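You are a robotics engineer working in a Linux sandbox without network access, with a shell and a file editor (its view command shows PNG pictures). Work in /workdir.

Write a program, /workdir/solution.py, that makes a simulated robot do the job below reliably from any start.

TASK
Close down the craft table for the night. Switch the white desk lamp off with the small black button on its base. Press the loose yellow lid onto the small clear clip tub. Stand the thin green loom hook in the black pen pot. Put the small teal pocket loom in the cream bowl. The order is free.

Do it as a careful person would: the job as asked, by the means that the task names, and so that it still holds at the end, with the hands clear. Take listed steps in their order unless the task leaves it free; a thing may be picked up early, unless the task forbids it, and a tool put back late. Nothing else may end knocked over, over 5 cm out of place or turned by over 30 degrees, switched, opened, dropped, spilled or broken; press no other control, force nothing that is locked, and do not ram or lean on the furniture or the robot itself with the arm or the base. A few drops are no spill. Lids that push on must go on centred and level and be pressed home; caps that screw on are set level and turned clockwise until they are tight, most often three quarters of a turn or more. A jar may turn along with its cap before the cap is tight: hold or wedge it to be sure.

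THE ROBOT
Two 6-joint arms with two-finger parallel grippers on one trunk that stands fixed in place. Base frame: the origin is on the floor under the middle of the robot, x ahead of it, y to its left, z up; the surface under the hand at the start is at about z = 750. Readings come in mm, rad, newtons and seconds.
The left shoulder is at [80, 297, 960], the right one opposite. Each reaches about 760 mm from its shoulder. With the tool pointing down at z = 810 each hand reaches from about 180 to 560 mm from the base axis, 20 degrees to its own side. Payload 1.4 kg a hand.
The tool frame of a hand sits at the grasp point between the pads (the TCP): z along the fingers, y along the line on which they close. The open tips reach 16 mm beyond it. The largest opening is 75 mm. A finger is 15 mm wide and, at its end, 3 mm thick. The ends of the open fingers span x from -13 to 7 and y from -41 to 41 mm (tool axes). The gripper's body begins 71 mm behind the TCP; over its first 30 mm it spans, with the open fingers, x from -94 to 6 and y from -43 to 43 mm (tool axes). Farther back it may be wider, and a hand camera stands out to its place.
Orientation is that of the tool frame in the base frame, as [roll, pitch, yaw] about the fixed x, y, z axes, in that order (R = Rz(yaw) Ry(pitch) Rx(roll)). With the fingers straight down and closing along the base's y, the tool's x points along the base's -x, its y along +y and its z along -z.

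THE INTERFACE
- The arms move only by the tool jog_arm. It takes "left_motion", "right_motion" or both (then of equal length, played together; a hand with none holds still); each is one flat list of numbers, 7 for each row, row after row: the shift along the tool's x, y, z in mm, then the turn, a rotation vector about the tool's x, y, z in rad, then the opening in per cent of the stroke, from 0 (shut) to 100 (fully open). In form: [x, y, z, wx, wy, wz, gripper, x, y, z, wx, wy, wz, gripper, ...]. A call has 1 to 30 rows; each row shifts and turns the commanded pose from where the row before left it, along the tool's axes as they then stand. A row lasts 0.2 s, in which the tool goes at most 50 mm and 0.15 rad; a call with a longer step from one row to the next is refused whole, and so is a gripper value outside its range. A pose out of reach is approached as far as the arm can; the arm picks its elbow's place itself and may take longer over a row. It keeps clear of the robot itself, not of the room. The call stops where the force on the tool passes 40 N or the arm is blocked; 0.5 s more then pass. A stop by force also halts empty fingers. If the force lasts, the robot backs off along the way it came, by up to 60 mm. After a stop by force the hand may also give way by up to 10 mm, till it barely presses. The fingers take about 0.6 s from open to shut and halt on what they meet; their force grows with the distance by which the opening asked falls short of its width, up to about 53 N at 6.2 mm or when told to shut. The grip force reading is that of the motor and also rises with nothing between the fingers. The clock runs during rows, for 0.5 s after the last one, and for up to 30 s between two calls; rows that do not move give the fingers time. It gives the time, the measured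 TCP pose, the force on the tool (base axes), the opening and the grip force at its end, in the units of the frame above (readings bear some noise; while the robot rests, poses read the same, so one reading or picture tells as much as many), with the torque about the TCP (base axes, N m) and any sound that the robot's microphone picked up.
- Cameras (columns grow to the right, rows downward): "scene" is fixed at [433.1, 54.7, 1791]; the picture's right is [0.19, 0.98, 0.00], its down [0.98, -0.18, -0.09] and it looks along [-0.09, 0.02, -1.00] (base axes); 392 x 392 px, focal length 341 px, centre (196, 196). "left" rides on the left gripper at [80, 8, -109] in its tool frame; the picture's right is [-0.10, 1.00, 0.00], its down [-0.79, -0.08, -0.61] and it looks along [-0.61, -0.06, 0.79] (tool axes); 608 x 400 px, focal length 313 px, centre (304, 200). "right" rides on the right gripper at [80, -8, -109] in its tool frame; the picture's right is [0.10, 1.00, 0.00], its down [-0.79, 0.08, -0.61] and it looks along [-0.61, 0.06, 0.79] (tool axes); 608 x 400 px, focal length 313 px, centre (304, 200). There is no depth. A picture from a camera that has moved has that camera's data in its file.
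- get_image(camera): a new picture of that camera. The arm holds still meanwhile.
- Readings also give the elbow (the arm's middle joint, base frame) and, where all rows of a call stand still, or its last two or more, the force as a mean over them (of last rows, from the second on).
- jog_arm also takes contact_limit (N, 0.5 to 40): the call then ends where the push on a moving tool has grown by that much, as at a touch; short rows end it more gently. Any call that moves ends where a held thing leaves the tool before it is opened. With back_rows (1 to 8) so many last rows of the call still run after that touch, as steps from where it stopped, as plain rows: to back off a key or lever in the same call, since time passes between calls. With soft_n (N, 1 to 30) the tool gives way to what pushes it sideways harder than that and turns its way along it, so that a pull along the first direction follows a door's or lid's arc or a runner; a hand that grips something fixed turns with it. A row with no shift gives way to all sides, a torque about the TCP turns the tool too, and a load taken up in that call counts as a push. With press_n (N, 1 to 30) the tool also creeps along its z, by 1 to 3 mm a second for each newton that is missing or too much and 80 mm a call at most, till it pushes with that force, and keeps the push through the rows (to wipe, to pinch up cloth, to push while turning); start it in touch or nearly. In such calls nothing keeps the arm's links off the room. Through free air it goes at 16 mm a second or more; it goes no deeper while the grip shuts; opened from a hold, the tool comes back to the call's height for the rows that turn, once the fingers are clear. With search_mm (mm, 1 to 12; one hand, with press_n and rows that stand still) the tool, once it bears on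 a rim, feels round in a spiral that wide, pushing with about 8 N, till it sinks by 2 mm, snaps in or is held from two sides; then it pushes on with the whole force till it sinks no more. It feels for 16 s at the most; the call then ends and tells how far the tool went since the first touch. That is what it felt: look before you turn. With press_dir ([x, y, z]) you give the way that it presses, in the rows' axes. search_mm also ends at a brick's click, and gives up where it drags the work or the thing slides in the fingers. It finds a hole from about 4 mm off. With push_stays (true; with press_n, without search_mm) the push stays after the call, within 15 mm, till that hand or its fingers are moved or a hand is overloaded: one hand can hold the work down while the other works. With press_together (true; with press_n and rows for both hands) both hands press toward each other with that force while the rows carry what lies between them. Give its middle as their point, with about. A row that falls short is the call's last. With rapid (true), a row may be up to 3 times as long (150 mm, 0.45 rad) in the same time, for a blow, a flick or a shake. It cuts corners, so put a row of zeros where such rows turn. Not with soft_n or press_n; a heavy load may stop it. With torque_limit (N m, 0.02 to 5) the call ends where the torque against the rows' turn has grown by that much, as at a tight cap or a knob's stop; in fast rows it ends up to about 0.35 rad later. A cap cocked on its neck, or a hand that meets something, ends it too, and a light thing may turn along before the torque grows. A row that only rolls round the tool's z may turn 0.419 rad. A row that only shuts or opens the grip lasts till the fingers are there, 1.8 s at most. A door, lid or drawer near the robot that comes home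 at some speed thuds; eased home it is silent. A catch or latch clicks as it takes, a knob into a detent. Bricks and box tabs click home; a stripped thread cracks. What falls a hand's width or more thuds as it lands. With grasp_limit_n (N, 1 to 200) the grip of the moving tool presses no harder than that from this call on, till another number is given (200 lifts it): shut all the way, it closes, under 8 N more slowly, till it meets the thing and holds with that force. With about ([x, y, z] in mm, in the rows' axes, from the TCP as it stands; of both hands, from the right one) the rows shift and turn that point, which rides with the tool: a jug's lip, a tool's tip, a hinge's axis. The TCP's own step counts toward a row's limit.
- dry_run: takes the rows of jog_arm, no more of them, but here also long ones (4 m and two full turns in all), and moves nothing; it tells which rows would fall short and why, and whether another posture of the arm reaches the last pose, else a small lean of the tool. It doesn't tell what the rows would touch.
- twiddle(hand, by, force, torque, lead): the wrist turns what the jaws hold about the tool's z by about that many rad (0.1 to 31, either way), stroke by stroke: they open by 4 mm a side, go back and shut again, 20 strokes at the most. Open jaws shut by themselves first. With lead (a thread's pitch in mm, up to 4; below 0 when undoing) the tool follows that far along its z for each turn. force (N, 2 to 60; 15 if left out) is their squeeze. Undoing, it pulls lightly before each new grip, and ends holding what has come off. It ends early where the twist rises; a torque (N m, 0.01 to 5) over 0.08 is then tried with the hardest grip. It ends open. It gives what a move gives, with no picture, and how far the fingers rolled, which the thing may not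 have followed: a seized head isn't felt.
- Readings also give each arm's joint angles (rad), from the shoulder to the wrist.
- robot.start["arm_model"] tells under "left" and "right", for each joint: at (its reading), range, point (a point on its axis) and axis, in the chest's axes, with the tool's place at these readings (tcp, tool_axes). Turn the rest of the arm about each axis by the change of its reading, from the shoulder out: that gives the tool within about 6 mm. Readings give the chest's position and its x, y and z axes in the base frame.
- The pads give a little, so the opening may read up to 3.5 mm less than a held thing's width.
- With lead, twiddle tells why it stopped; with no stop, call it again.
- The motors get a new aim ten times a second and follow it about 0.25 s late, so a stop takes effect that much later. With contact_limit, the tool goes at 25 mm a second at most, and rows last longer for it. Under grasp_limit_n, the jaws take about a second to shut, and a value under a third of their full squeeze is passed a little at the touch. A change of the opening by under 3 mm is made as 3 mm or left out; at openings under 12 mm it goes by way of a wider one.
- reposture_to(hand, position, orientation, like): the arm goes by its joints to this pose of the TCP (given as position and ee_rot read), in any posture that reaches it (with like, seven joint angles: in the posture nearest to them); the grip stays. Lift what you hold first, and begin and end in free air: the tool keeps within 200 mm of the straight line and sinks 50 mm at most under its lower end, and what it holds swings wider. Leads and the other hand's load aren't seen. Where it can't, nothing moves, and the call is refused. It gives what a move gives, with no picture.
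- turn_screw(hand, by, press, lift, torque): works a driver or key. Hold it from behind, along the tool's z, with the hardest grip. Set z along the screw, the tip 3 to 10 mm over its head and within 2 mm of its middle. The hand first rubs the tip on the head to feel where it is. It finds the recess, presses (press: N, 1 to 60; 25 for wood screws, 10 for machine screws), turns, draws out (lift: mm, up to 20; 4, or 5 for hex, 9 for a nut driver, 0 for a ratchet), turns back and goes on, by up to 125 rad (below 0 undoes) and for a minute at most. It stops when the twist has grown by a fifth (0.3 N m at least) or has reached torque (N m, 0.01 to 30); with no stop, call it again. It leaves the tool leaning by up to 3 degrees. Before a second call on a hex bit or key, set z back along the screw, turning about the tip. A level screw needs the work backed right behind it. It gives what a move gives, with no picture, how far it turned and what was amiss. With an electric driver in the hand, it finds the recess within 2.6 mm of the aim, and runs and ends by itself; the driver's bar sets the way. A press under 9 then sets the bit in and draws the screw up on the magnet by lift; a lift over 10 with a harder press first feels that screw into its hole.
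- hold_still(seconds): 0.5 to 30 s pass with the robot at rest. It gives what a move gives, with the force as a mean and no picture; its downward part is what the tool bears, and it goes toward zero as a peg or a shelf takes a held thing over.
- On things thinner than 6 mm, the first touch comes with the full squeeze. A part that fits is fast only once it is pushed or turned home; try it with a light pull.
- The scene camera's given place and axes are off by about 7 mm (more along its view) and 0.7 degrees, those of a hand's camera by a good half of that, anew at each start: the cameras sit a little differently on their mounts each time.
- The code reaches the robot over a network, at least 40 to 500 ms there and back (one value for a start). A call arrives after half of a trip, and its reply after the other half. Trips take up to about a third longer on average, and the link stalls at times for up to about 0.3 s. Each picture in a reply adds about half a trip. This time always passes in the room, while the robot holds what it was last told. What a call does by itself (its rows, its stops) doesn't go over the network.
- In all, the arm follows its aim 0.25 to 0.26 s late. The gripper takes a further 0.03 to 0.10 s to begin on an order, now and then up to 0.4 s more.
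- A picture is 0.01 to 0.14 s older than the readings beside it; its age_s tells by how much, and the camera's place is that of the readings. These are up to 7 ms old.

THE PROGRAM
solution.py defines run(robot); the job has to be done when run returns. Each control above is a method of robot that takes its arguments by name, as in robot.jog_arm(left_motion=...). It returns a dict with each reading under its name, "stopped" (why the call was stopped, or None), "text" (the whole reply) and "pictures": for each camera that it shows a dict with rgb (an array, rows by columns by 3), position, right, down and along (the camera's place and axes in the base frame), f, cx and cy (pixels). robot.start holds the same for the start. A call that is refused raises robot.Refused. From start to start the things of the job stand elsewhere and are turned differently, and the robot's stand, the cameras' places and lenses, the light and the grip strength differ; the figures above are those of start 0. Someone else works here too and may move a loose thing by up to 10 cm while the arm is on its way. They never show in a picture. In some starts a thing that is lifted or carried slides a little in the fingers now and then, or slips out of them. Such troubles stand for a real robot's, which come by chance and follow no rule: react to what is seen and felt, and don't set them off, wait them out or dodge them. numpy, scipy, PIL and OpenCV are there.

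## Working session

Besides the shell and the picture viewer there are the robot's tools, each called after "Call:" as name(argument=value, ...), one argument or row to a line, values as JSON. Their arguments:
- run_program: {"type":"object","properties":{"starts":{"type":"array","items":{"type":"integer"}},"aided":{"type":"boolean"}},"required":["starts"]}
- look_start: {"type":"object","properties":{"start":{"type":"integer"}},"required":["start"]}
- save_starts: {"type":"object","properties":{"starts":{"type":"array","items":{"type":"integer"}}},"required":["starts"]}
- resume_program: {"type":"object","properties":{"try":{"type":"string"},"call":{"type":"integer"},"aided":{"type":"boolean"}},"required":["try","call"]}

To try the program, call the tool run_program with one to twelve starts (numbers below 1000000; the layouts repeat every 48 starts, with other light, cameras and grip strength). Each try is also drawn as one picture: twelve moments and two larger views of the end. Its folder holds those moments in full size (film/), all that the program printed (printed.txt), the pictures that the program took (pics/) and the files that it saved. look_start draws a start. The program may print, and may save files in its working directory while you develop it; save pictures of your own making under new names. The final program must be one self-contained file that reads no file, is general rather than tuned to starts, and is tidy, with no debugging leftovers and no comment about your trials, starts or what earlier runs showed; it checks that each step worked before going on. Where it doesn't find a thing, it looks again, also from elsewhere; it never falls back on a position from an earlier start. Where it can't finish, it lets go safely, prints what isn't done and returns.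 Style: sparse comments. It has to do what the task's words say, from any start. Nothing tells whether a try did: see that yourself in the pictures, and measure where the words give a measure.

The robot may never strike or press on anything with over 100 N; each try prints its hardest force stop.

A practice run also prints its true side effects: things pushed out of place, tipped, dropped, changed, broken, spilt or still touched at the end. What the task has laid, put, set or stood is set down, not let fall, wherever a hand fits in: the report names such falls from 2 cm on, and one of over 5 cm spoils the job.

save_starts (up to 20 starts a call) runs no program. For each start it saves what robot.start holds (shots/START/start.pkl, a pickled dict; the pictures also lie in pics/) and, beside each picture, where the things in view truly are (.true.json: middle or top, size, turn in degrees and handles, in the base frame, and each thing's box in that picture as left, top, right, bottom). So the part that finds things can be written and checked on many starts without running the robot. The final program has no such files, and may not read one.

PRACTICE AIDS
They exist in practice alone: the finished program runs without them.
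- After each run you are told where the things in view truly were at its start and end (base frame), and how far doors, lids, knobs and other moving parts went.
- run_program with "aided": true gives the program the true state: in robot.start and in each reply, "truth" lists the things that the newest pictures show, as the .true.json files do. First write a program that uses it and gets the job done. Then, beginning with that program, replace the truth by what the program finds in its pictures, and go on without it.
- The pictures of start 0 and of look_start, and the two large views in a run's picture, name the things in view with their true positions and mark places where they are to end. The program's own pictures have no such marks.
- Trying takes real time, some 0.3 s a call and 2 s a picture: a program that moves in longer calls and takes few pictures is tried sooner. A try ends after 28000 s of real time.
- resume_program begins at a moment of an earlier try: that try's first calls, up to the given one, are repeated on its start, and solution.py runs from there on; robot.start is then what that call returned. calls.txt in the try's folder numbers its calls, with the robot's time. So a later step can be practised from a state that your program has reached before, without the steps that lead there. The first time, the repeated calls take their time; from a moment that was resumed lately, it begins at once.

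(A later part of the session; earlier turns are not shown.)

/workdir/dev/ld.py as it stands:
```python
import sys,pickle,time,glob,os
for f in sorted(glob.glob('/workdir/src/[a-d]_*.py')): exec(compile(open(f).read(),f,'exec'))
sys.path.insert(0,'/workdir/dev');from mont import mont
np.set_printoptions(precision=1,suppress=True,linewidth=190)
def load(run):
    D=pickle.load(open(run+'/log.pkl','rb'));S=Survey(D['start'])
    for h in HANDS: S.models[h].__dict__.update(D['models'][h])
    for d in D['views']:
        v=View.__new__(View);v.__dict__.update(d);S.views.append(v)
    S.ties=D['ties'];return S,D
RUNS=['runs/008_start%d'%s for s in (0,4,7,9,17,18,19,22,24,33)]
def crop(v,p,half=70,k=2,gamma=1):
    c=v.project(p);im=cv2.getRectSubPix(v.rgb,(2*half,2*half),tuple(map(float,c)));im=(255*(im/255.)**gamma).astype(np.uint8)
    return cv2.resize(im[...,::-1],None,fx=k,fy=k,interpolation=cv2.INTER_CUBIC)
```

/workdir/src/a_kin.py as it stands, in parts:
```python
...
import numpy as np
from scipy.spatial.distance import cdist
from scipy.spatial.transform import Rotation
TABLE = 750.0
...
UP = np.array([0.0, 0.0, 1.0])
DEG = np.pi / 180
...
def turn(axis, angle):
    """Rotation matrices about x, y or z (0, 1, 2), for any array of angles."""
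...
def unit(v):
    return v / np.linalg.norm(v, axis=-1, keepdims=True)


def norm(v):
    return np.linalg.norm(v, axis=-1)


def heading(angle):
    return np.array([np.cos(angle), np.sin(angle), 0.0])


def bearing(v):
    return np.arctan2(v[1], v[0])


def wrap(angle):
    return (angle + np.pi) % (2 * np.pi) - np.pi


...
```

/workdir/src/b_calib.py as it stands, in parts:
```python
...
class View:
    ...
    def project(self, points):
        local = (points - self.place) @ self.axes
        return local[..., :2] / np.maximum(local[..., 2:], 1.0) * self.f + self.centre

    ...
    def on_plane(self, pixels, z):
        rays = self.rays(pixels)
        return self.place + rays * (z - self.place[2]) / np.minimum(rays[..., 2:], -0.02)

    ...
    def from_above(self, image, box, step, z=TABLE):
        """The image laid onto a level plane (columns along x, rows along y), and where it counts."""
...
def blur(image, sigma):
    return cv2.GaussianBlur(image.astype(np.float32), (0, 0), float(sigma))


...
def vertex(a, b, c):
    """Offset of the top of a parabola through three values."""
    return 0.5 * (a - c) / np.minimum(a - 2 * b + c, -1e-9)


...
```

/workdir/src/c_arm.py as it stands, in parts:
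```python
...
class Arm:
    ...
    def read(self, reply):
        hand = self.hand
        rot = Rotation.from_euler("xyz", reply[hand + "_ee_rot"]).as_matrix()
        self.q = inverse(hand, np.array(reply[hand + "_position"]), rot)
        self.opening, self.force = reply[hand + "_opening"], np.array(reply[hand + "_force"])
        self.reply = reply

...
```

View /workdir/dev/m.png

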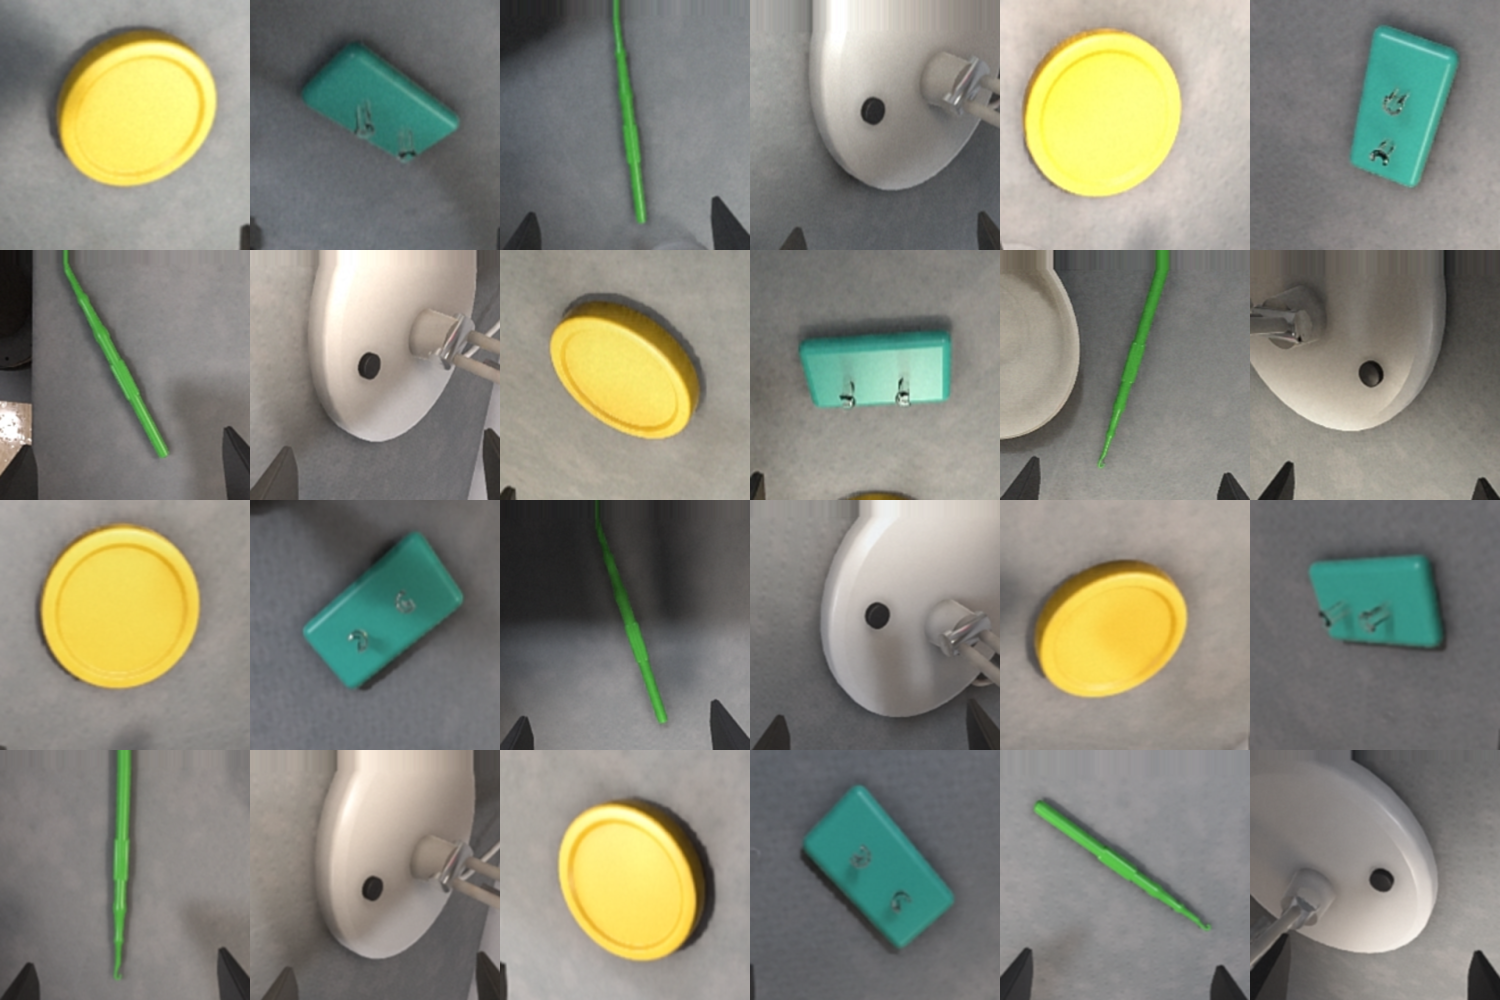

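```bash
cd /workdir && export OPENBLAS_NUM_THREADS=1 && sed -i 's/^from scipy.spatial.distance import cdist/from scipy.optimize import least_squares\nfrom scipy.spatial.distance import cdist/' src/a_kin.py && cat > src/d_see.py <<'EOF'

# ---------------------------------------------------------------- finding things

HUES = {"lid": (19, 36), "loom": (74, 96), "hook": (46, 68)}
# Round things: radius of the bright line or edge at the rim, and its height.
RIMS = {"tub": (28.4, 778.8), "bowl": (50.5, 786.0), "pot": (41.5, 847.0), "lamp": (82.0, 765.0)}
TABLE_BOX = np.array([100.0, -640, 960, 600])
HOOK_LENGTH, HOOK_RADIUS = 128.0, 3.3
BUTTON_TOP, BUTTON_OUT = 775.0, 53.5


def circle(radius, z, count=48):
    angles = np.linspace(0, 2 * np.pi, count, endpoint=False)
    return np.c_[radius * np.cos(angles), radius * np.sin(angles), np.full(count, z)]


SHAPES = {"lid": np.r_[circle(32.8, 0), circle(32.8, 7.5), circle(31.3, 9.5)],
          "loom": np.concatenate([circle(r, z, 8) + [x, y, 0] for x in (-28, 28) for y in (-14, 14)
                                  for r, z in ((1.5, 0), (3, 2), (3, 7), (1.5, 9))])}


def coloured(view, kind):
    """Masks of the patches that have a thing's colour, largest first."""
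    hue, saturation, value = cv2.split(cv2.cvtColor(cv2.GaussianBlur(view.rgb, (0, 0), 0.6), cv2.COLOR_RGB2HSV))
    fits = (hue >= HUES[kind][0]) & (hue <= HUES[kind][1]) & (value > 25) & (view.free > 0)
    count, labels, stats, _ = cv2.connectedComponentsWithStats((fits & (saturation > 50)).astype(np.uint8))
    for label in 1 + np.argsort(-stats[1:, 4])[:5]:
        patch = labels == label
        level = np.percentile(saturation[patch], 70)
        if stats[label, 4] >= 30 and level > 68:
            yield patch & (saturation > 0.5 * level)


def rim_points(view, patch):
    """The patch's outline, less the parts where something cuts it off."""
    hull = cv2.convexHull(np.argwhere(patch)[:, ::-1].astype(np.int32))
    outline = max(cv2.findContours(patch.astype(np.uint8), cv2.RETR_EXTERNAL, cv2.CHAIN_APPROX_NONE)[0], key=len)[:, 0]
    clear = cv2.erode(view.free, np.ones((5, 5), np.uint8), borderValue=0, borderType=cv2.BORDER_CONSTANT)
    outline = outline[clear[outline[:, 1], outline[:, 0]] > 0].astype(float)
    return outline[beyond(outline, hull[:, 0].astype(float)) > -2.5] if len(hull) > 2 else outline[:0]


def beyond(pixels, corners):
    """How far each pixel lies outside the convex hull of corners."""
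    hull = corners[cv2.convexHull(corners.astype(np.float32), returnPoints=False)[:, 0]]
    normals = unit((np.roll(hull, -1, axis=0) - hull) @ [[0, -1], [1, 0]] + 1e-12)
    return (pixels @ normals.T - (hull * normals).sum(axis=1)).max(axis=1)


def fit_outline(view, patch, shape, guess, spread):
    """The parameters at which the solid shape(parameters) looks like the patch, or None."""
    points = rim_points(view, patch)
    if len(points) < 25:
        return None

    def misfit(x):
        return np.r_[beyond(points, view.project(shape(guess + x[1:] * spread))) - 0.1 * x[0], x]

    fit = least_squares(misfit, np.zeros(len(guess) + 1), loss="soft_l1", f_scale=0.7, diff_step=None, max_nfev=30)
    found, model = guess + fit.x[1:] * spread, np.zeros_like(view.free)
    corners = view.project(shape(found))
    hull = cv2.convexHull(np.round(np.clip(corners, -3000, 3000)).astype(np.int32))
    seen = cv2.fillConvexPoly(model, hull, 1) & view.free > 0
    share = seen.sum() / max(cv2.contourArea(hull), 1)
    overlap = (seen & patch).sum() / (seen | patch).sum()
    size = np.sqrt(cv2.contourArea(hull))
    error = np.percentile(np.abs(fit.fun[:len(points)]), 80)
    good = overlap > 0.75 and share > 0.3 and error < 0.6 + 0.012 * size and abs(fit.x[0]) < 15
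    return (found, min(share, 1) ** 3 * size ** 2) if good else None


def spot_flat(view, kind, z=TABLE):
    """Sightings (x, y, heading, weight) of the lid or the loom lying at height z."""
    for patch in coloured(view, kind):
        spots = view.on_plane(np.argwhere(patch)[:, ::-1], z + 6)[:, :2]
        (x, y), (a, b), angle = cv2.minAreaRect(spots.astype(np.float32))
        if not 25 < max(a, b) < 110 or min(a, b) < 15:
            continue
        angle = angle * DEG + (a < b) * np.pi / 2
        fits = [fit_outline(view, patch, lambda p: SHAPES[kind] @ turn(2, p[2]).T + [p[0], p[1], z],
                            np.array([x, y, angle + extra]), np.array([30, 30, 1.0 * (kind == "loom")]))
                for extra in ([0, np.pi / 2] if kind == "loom" and max(a, b) < 58 else [0])]
        yield from ([*fit[0], fit[1]] for fit in fits if fit)


def rods(view, origin, normal):
    """Green rods as they would lie in a plane: their two ends, the thick one first, and which are cut off."""
    clear = cv2.erode(view.free, np.ones((7, 7), np.uint8), borderValue=0, borderType=cv2.BORDER_CONSTANT)
    chroma = np.ptp(view.rgb, axis=2) / (view.rgb.max(axis=2) + 10.0)
    for patch in coloured(view, "hook"):
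        rays = view.rays(np.argwhere(patch)[:, ::-1])
        if np.abs(unit(rays) @ normal).min() < 0.25:
            continue
        points = view.place + rays * ((origin - view.place) @ normal / (rays @ normal))[:, None]
        middle = np.average(points, axis=0, weights=chroma[patch])
        axes = np.linalg.svd((points - middle) * np.sqrt(chroma[patch])[:, None], full_matrices=False)[2]
        along, across = axes[:2] @ (points - middle).T
        low, high = along.min(), along.max()
        if 35 < high - low < HOOK_LENGTH + 12 and 0.9 < across.std() < 4.5:
            ends = along < low + 0.2 * (high - low), along > high - 0.2 * (high - low)
            bulk = [(chroma[patch] * norm(points - view.place) ** 2)[end].sum() for end in ends]
            cut = [not clear[patch][end].all() for end in (along < low + 4, along > high - 4)]
            order = [0, 1] if bulk[0] > bulk[1] else [1, 0]
            yield (middle + np.outer([low, high], axes[0]))[order], np.array(cut)[order]


def spot_hook(view, near=None):
    """Sightings (x, y, heading, weight) of the hook's butt; near helps where only a part shows."""
    for ends, cut in rods(view, (TABLE + HOOK_RADIUS) * UP, UP):
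        length = norm(ends[1] - ends[0])
        if length < HOOK_LENGTH - 28:
            if near is None or not cut.any():
                continue
            if (ends[1] - ends[0]) @ heading(near[2]) < 0:
                ends, cut = ends[::-1], cut[::-1]
            if cut[0] or norm(ends[0, :2] - near[:2]) > 12:
                continue
        elif cut[0]:
            continue
        yield [*ends[0, :2], bearing(ends[1] - ends[0]), (length * view.f / norm(ends[0] - view.place)) ** 2]


def consensus(sightings, period):
    """The mean of the best attested group of sightings, as (x, y, heading)."""
    if not sightings:
        return None
    sightings = np.array(sightings)
    close = cdist(sightings[:, :2], sightings[:, :2]) < 12
    group = sightings[close[(close @ sightings[:, 3] ** 0.25).argmax()]]
    mean = np.sum(group[:, 3] * np.exp(2j * np.pi * group[:, 2] / period))
    return np.r_[np.average(group[:, :2], axis=0, weights=group[:, 3]), np.angle(mean) * period / (2 * np.pi)]


def correlate(image, kernel):
    return cv2.filter2D(image.astype(np.float32), -1, kernel.astype(np.float32), borderType=cv2.BORDER_CONSTANT)


def ring_map(views, kind, box, step):
    """For each place in the box, how well a bright ring of the thing's size shows around it (1 at best)."""
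    radius, z = RIMS[kind]
    span = np.arange(-int(radius / step) - 4, int(radius / step) + 5)
    x, y = np.meshgrid(span, span)
    band = np.exp(-0.5 * ((np.hypot(x, y) - radius / step) / 0.8) ** 2)
    band, double = band / band.sum(), 2 * np.arctan2(y, x)
    total, weight = 0, 0
    for view in views:
        width = np.clip((view.place[2] - z) / view.f * 1.1, 0.7 * step, 3)
        flat, valid, depth = view.from_above(np.log(blur(view.rgb.mean(axis=2), 0.5) + 15), box, step, z)
        flat = blur(flat, width / step)
        xx, xy, yy = (cv2.Sobel(flat, -1, i, 2 - i) * (width / step) ** 2 / 4 for i in (2, 1, 0))
        valid = cv2.erode((valid & (depth < 620)).astype(np.uint8), np.ones((5, 5), np.uint8))
        strength = valid / (np.sqrt(xx ** 2 + 2 * xy ** 2 + yy ** 2) + 0.004)
        score = -(correlate(0.25 * (xx + yy) * strength, band)
                  + correlate(0.75 * (xx - yy) * strength, band * np.cos(double))
                  + correlate(1.5 * xy * strength, band * np.sin(double)))
        trust = (300 / np.maximum(depth, 150)) ** 2
        total, weight = total + trust * score, weight + trust * correlate(valid, band)
    return total / (weight + 0.35)


def peaks(image, box, step, count, apart):
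    """The highest tops of a top view, as (x, y, height)."""
    rest, found = image[1:-1, 1:-1].copy(), []
    for _ in range(count):
        j, i = np.array(np.unravel_index(rest.argmax(), rest.shape)) + 1
        shift = np.clip([vertex(*image[j, i - 1:i + 2]), vertex(*image[j - 1:j + 2, i])], -1, 1)
        found.append(np.r_[box[:2] + step * (shift + [i, j]), image[j, i]])
        cv2.circle(rest, (int(i - 1), int(j - 1)), int(apart / step), -9, -1)
    return found


def around(p, reach):
    return np.r_[p[:2] - reach, p[:2] + reach]
EOF
cat > dev/p2.py <<'EOF'
exec(open('dev/ld.py').read())
N={'lid':'lid','loom':'pocket loom','hook':'spare loom hook','tub':'clip tub','bowl':'sorting bowl','pot':'pen pot','lamp':'desk lamp switch'}
for r in RUNS:
    S,D=load(r);V=S.views[:16];o=r[-7:]
    t=time.time();est={}
    for k in 'lid','loom','hook':
        T=D['T'][N[k]];c=np.array(T['centre'][:2]);si=[s for v in V for s in (spot_hook(v) if k=='hook' else spot_flat(v,k))]
        p=consensus(si,np.pi*(2 if k=='hook' else 1))
        if p is None: o+=' %s NONE'%k;continue
        n=sum(norm(np.array(s[:2])-p[:2])<12 for s in si)
        cl=[consensus(list(spot_hook(v,p) if k=='hook' else spot_flat(v,k)),np.pi*(2 if k=='hook' else 1)) for v in S.views if v.tag==k]
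        o+=' | %s %d/%d %s %.0f'%(k,n,len(si),p[:2]+(64*heading(p[2])[:2] if k=='hook' else 0)-c,0 if k=='lid' else np.degrees(wrap(p[2]-T['yaw']*DEG)))+''.join(' None' if x is None else ' %s'%((x-p)*[1,1,(k!='lid')/DEG]) for x in cl)
    print(o,'%.1fs'%(time.time()-t))
for r in RUNS:
    S,D=load(r);V=S.views[:16];o=r[-7:];t=time.time()
    for k in RIMS:
        c=np.array(D['T'][N[k]]['centre'][:2]);P=peaks(ring_map(V,k,TABLE_BOX,1.5),TABLE_BOX,1.5,3,25)
        o+=' | %s '%k+' '.join('%.2f(%.0f)'%(p[2],norm(p[:2]-c)) for p in P)
    print(o,'%.1fs'%(time.time()-t))
EOF
python3 dev/p2.py
```

```text
_start0 | lid 10/10 [0.1 5.7] 0 [-0.5 -0.5  0. ] [-0.1 -0.1  0. ] | loom 11/11 [0.8 3.8] -179 [0.2 0.3 0.3] None | hook 4/4 [-0.4  2.7] 1 None [ 3.6 -1.  -0.1] 1.4s
_start4 | lid 8/8 [-7.6  2.6] 0 [-0.9 -1.  -0. ] [-0.8 -0.5 -0. ] | loom 5/5 [-8.8  1.1] 180 [0.1 0.3 0.1] [0.2 0.3 0. ] | hook 6/11 [-9.8  0.2] -0 [0.4 0.5 0. ] [ 2.1 -0.   0. ] 1.4s
_start7 | lid 8/8 [ 4.  -0.4] 0 [-0.5  1.   0. ] [-0.4  0.4  0. ] | loom 4/4 [3.1 0.6] -0 [ 0.5 -0.5  0.1] None | hook 8/10 [ 4.2 -0.4] -0 None [103.1 -75.7 179.8] 1.5s
_start9 | lid 12/12 [0.4 5.5] 0 [-0.9 -1.   0. ] [-0.5 -0.6  0. ] | loom 11/11 [-0.2  3.6] 1 [ 0.   0.3 -0.2] [ 0.5 -0.  -0.3] | hook 1/2 [-1.5  3.1] 1 [0.4 0.2 0.1] [0.2 0.2 0.1] 1.7s
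start17 | lid 11/11 [ 5.3 -6.1] 0 [-0.5 -0.5 -0. ] [-0.6  0.  -0. ] | loom 7/7 [ 2.2 -7.7] 179 [-0.6  0.4  0.4] [-0.8  0.3  0.3] | hook 7/10 [ 2.3 -4. ] -1 None [-1.   0.5  0.1] 1.3s
start18 | lid 9/9 [-0.   4.7] 0 [-0.1  0.7  0. ] [-0.4  0.   0. ] | loom 3/3 [0.3 2.6] -179 [-0.3 -0.2 -0. ] [-0.4 -0.1  0.1] | hook 8/10 [-3.6  4.3] 1 [ 0.3 -0.1  0.1] [-0.3 -1.  -0.1] 1.0s
start19 | lid 13/13 [4.9 3.9] 0 [-0.6 -0.6 -0. ] [-0.5 -0.2  0. ] | loom 10/10 [4.6 3.4] 0 [ 0.  -0.2 -0.1] [-0.2  0.   0.4] | hook 4/8 [3.7 3. ] 0 [-0.6 -0.2  0. ] [-0.5 -0.1 -0. ] 1.1s
start22 | lid 9/9 [-1.6  5.7] 0 [-0.9 -1.2 -0. ] [-0.8 -0.7  0. ] | loom 9/9 [-2.7  3.9] -180 [-0.   0.1  0.1] [-0.1  0.1  0.2] | hook 9/11 [-2.7  3.9] 1 [-0.3 -0.8  0. ] [ 0.4  1.1 -0.3] 1.1s
start24 | lid 10/10 [ 0.6 -6.2] 0 [-0.6 -0.7 -0. ] [-0.4 -0.2 -0. ] | loom 11/11 [-1.3 -4.6] -1 [ 0.   0.  -0.1] [-0.   0.2  0.2] | hook 1/3 [  90.  -318.6] 134 [-176.5  393.9 -134.5] [-156.3  387.5 -134.7] 1.1s
start33 | lid 10/10 [0.9 6. ] 0 [-0.5  1.1  0. ] [-0.3  0.3  0. ] | loom 10/10 [0.2 5.2] -180 [ 0.1 -0.2 -0.1] [0.  0.2 0. ] | hook 2/3 [-1.4  3.9] 0 [ 0.2  0.  -0.1] None 1.0s
_start0 | tub 0.28(5) 0.22(653) 0.20(695) | bowl 0.68(5) 0.17(467) 0.16(582) | pot 0.32(5) 0.19(499) 0.19(436) | lamp 0.47(55) 0.18(822) 0.14(869) 8.6s
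_start4 | tub 0.34(8) 0.21(593) 0.20(306) | bowl 0.54(8) 0.19(630) 0.18(625) | pot 0.22(415) 0.22(514) 0.22(536) | lamp 0.26(49) 0.15(589) 0.15(533) 9.6s
_start7 | tub 0.33(5) 0.22(566) 0.21(594) | bowl 0.55(3) 0.16(398) 0.15(552) | pot 0.26(350) 0.24(6) 0.21(430) | lamp 0.42(56) 0.13(817) 0.12(1034) 12.0s
_start9 | tub 0.38(4) 0.24(864) 0.19(865) | bowl 0.70(4) 0.25(348) 0.18(357) | pot 0.30(582) 0.29(3) 0.22(548) | lamp 0.55(54) 0.18(826) 0.17(804) 12.0s
start17 | tub 0.35(6) 0.21(273) 0.20(217) | bowl 0.55(8) 0.16(773) 0.15(655) | pot 0.22(390) 0.20(497) 0.20(368) | lamp 0.37(51) 0.17(630) 0.16(601) 12.2s
start18 | tub 0.31(4) 0.30(302) 0.24(302) | bowl 0.49(2) 0.18(24) 0.15(683) | pot 0.45(296) 0.24(422) 0.23(419) | lamp 0.41(52) 0.20(461) 0.15(423) 12.0s
start19 | tub 0.28(6) 0.24(352) 0.23(385) | bowl 0.65(6) 0.18(239) 0.17(588) | pot 0.27(7) 0.26(308) 0.22(285) | lamp 0.43(57) 0.18(732) 0.14(711) 11.2s
start22 | tub 0.29(5) 0.27(189) 0.24(845) | bowl 0.70(4) 0.22(463) 0.20(430) | pot 0.30(3) 0.26(503) 0.26(512) | lamp 0.50(52) 0.18(825) 0.17(855) 9.9s
start24 | tub 0.32(5) 0.22(817) 0.21(867) | bowl 0.68(7) 0.17(314) 0.16(387) | pot 0.31(3) 0.20(765) 0.18(329) | lamp 0.49(52) 0.19(838) 0.15(849) 11.2s
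start33 | tub 0.33(6) 0.21(676) 0.19(516) | bowl 0.60(4) 0.15(428) 0.14(627) | pot 0.22(266) 0.20(618) 0.18(254) | lamp 0.41(50) 0.14(991) 0.14(620) 10.5s
```

```bash
cd /workdir; ls; ls src dev runs
```

```text
dev
pics
runs
shots
solution.py
src
start0
dev:
ba.py
base.py
fit.py
g1.py
g2.py
g3.py
g4.py
kin.py
l1.py
l2.py
l3.py
ld.py
m.png
m1.png
mont.py
p1.py
p2.py
show.py
sv.py
t1.py
t2.py
t3.py
tab.py
tex.py
tips.py
x1.py
x1b.py
x2b.py
x3.py
x3b.py
x4.py

runs:
003_start0
004_start0
004_start12
004_start23
005_start0
006_start0
007_start0
008_start0
008_start17
008_start18
008_start19
008_start22
008_start24
008_start33
008_start4
008_start7
008_start9

src:
a_kin.py
b_calib.py
c_arm.py
d_see.py
```

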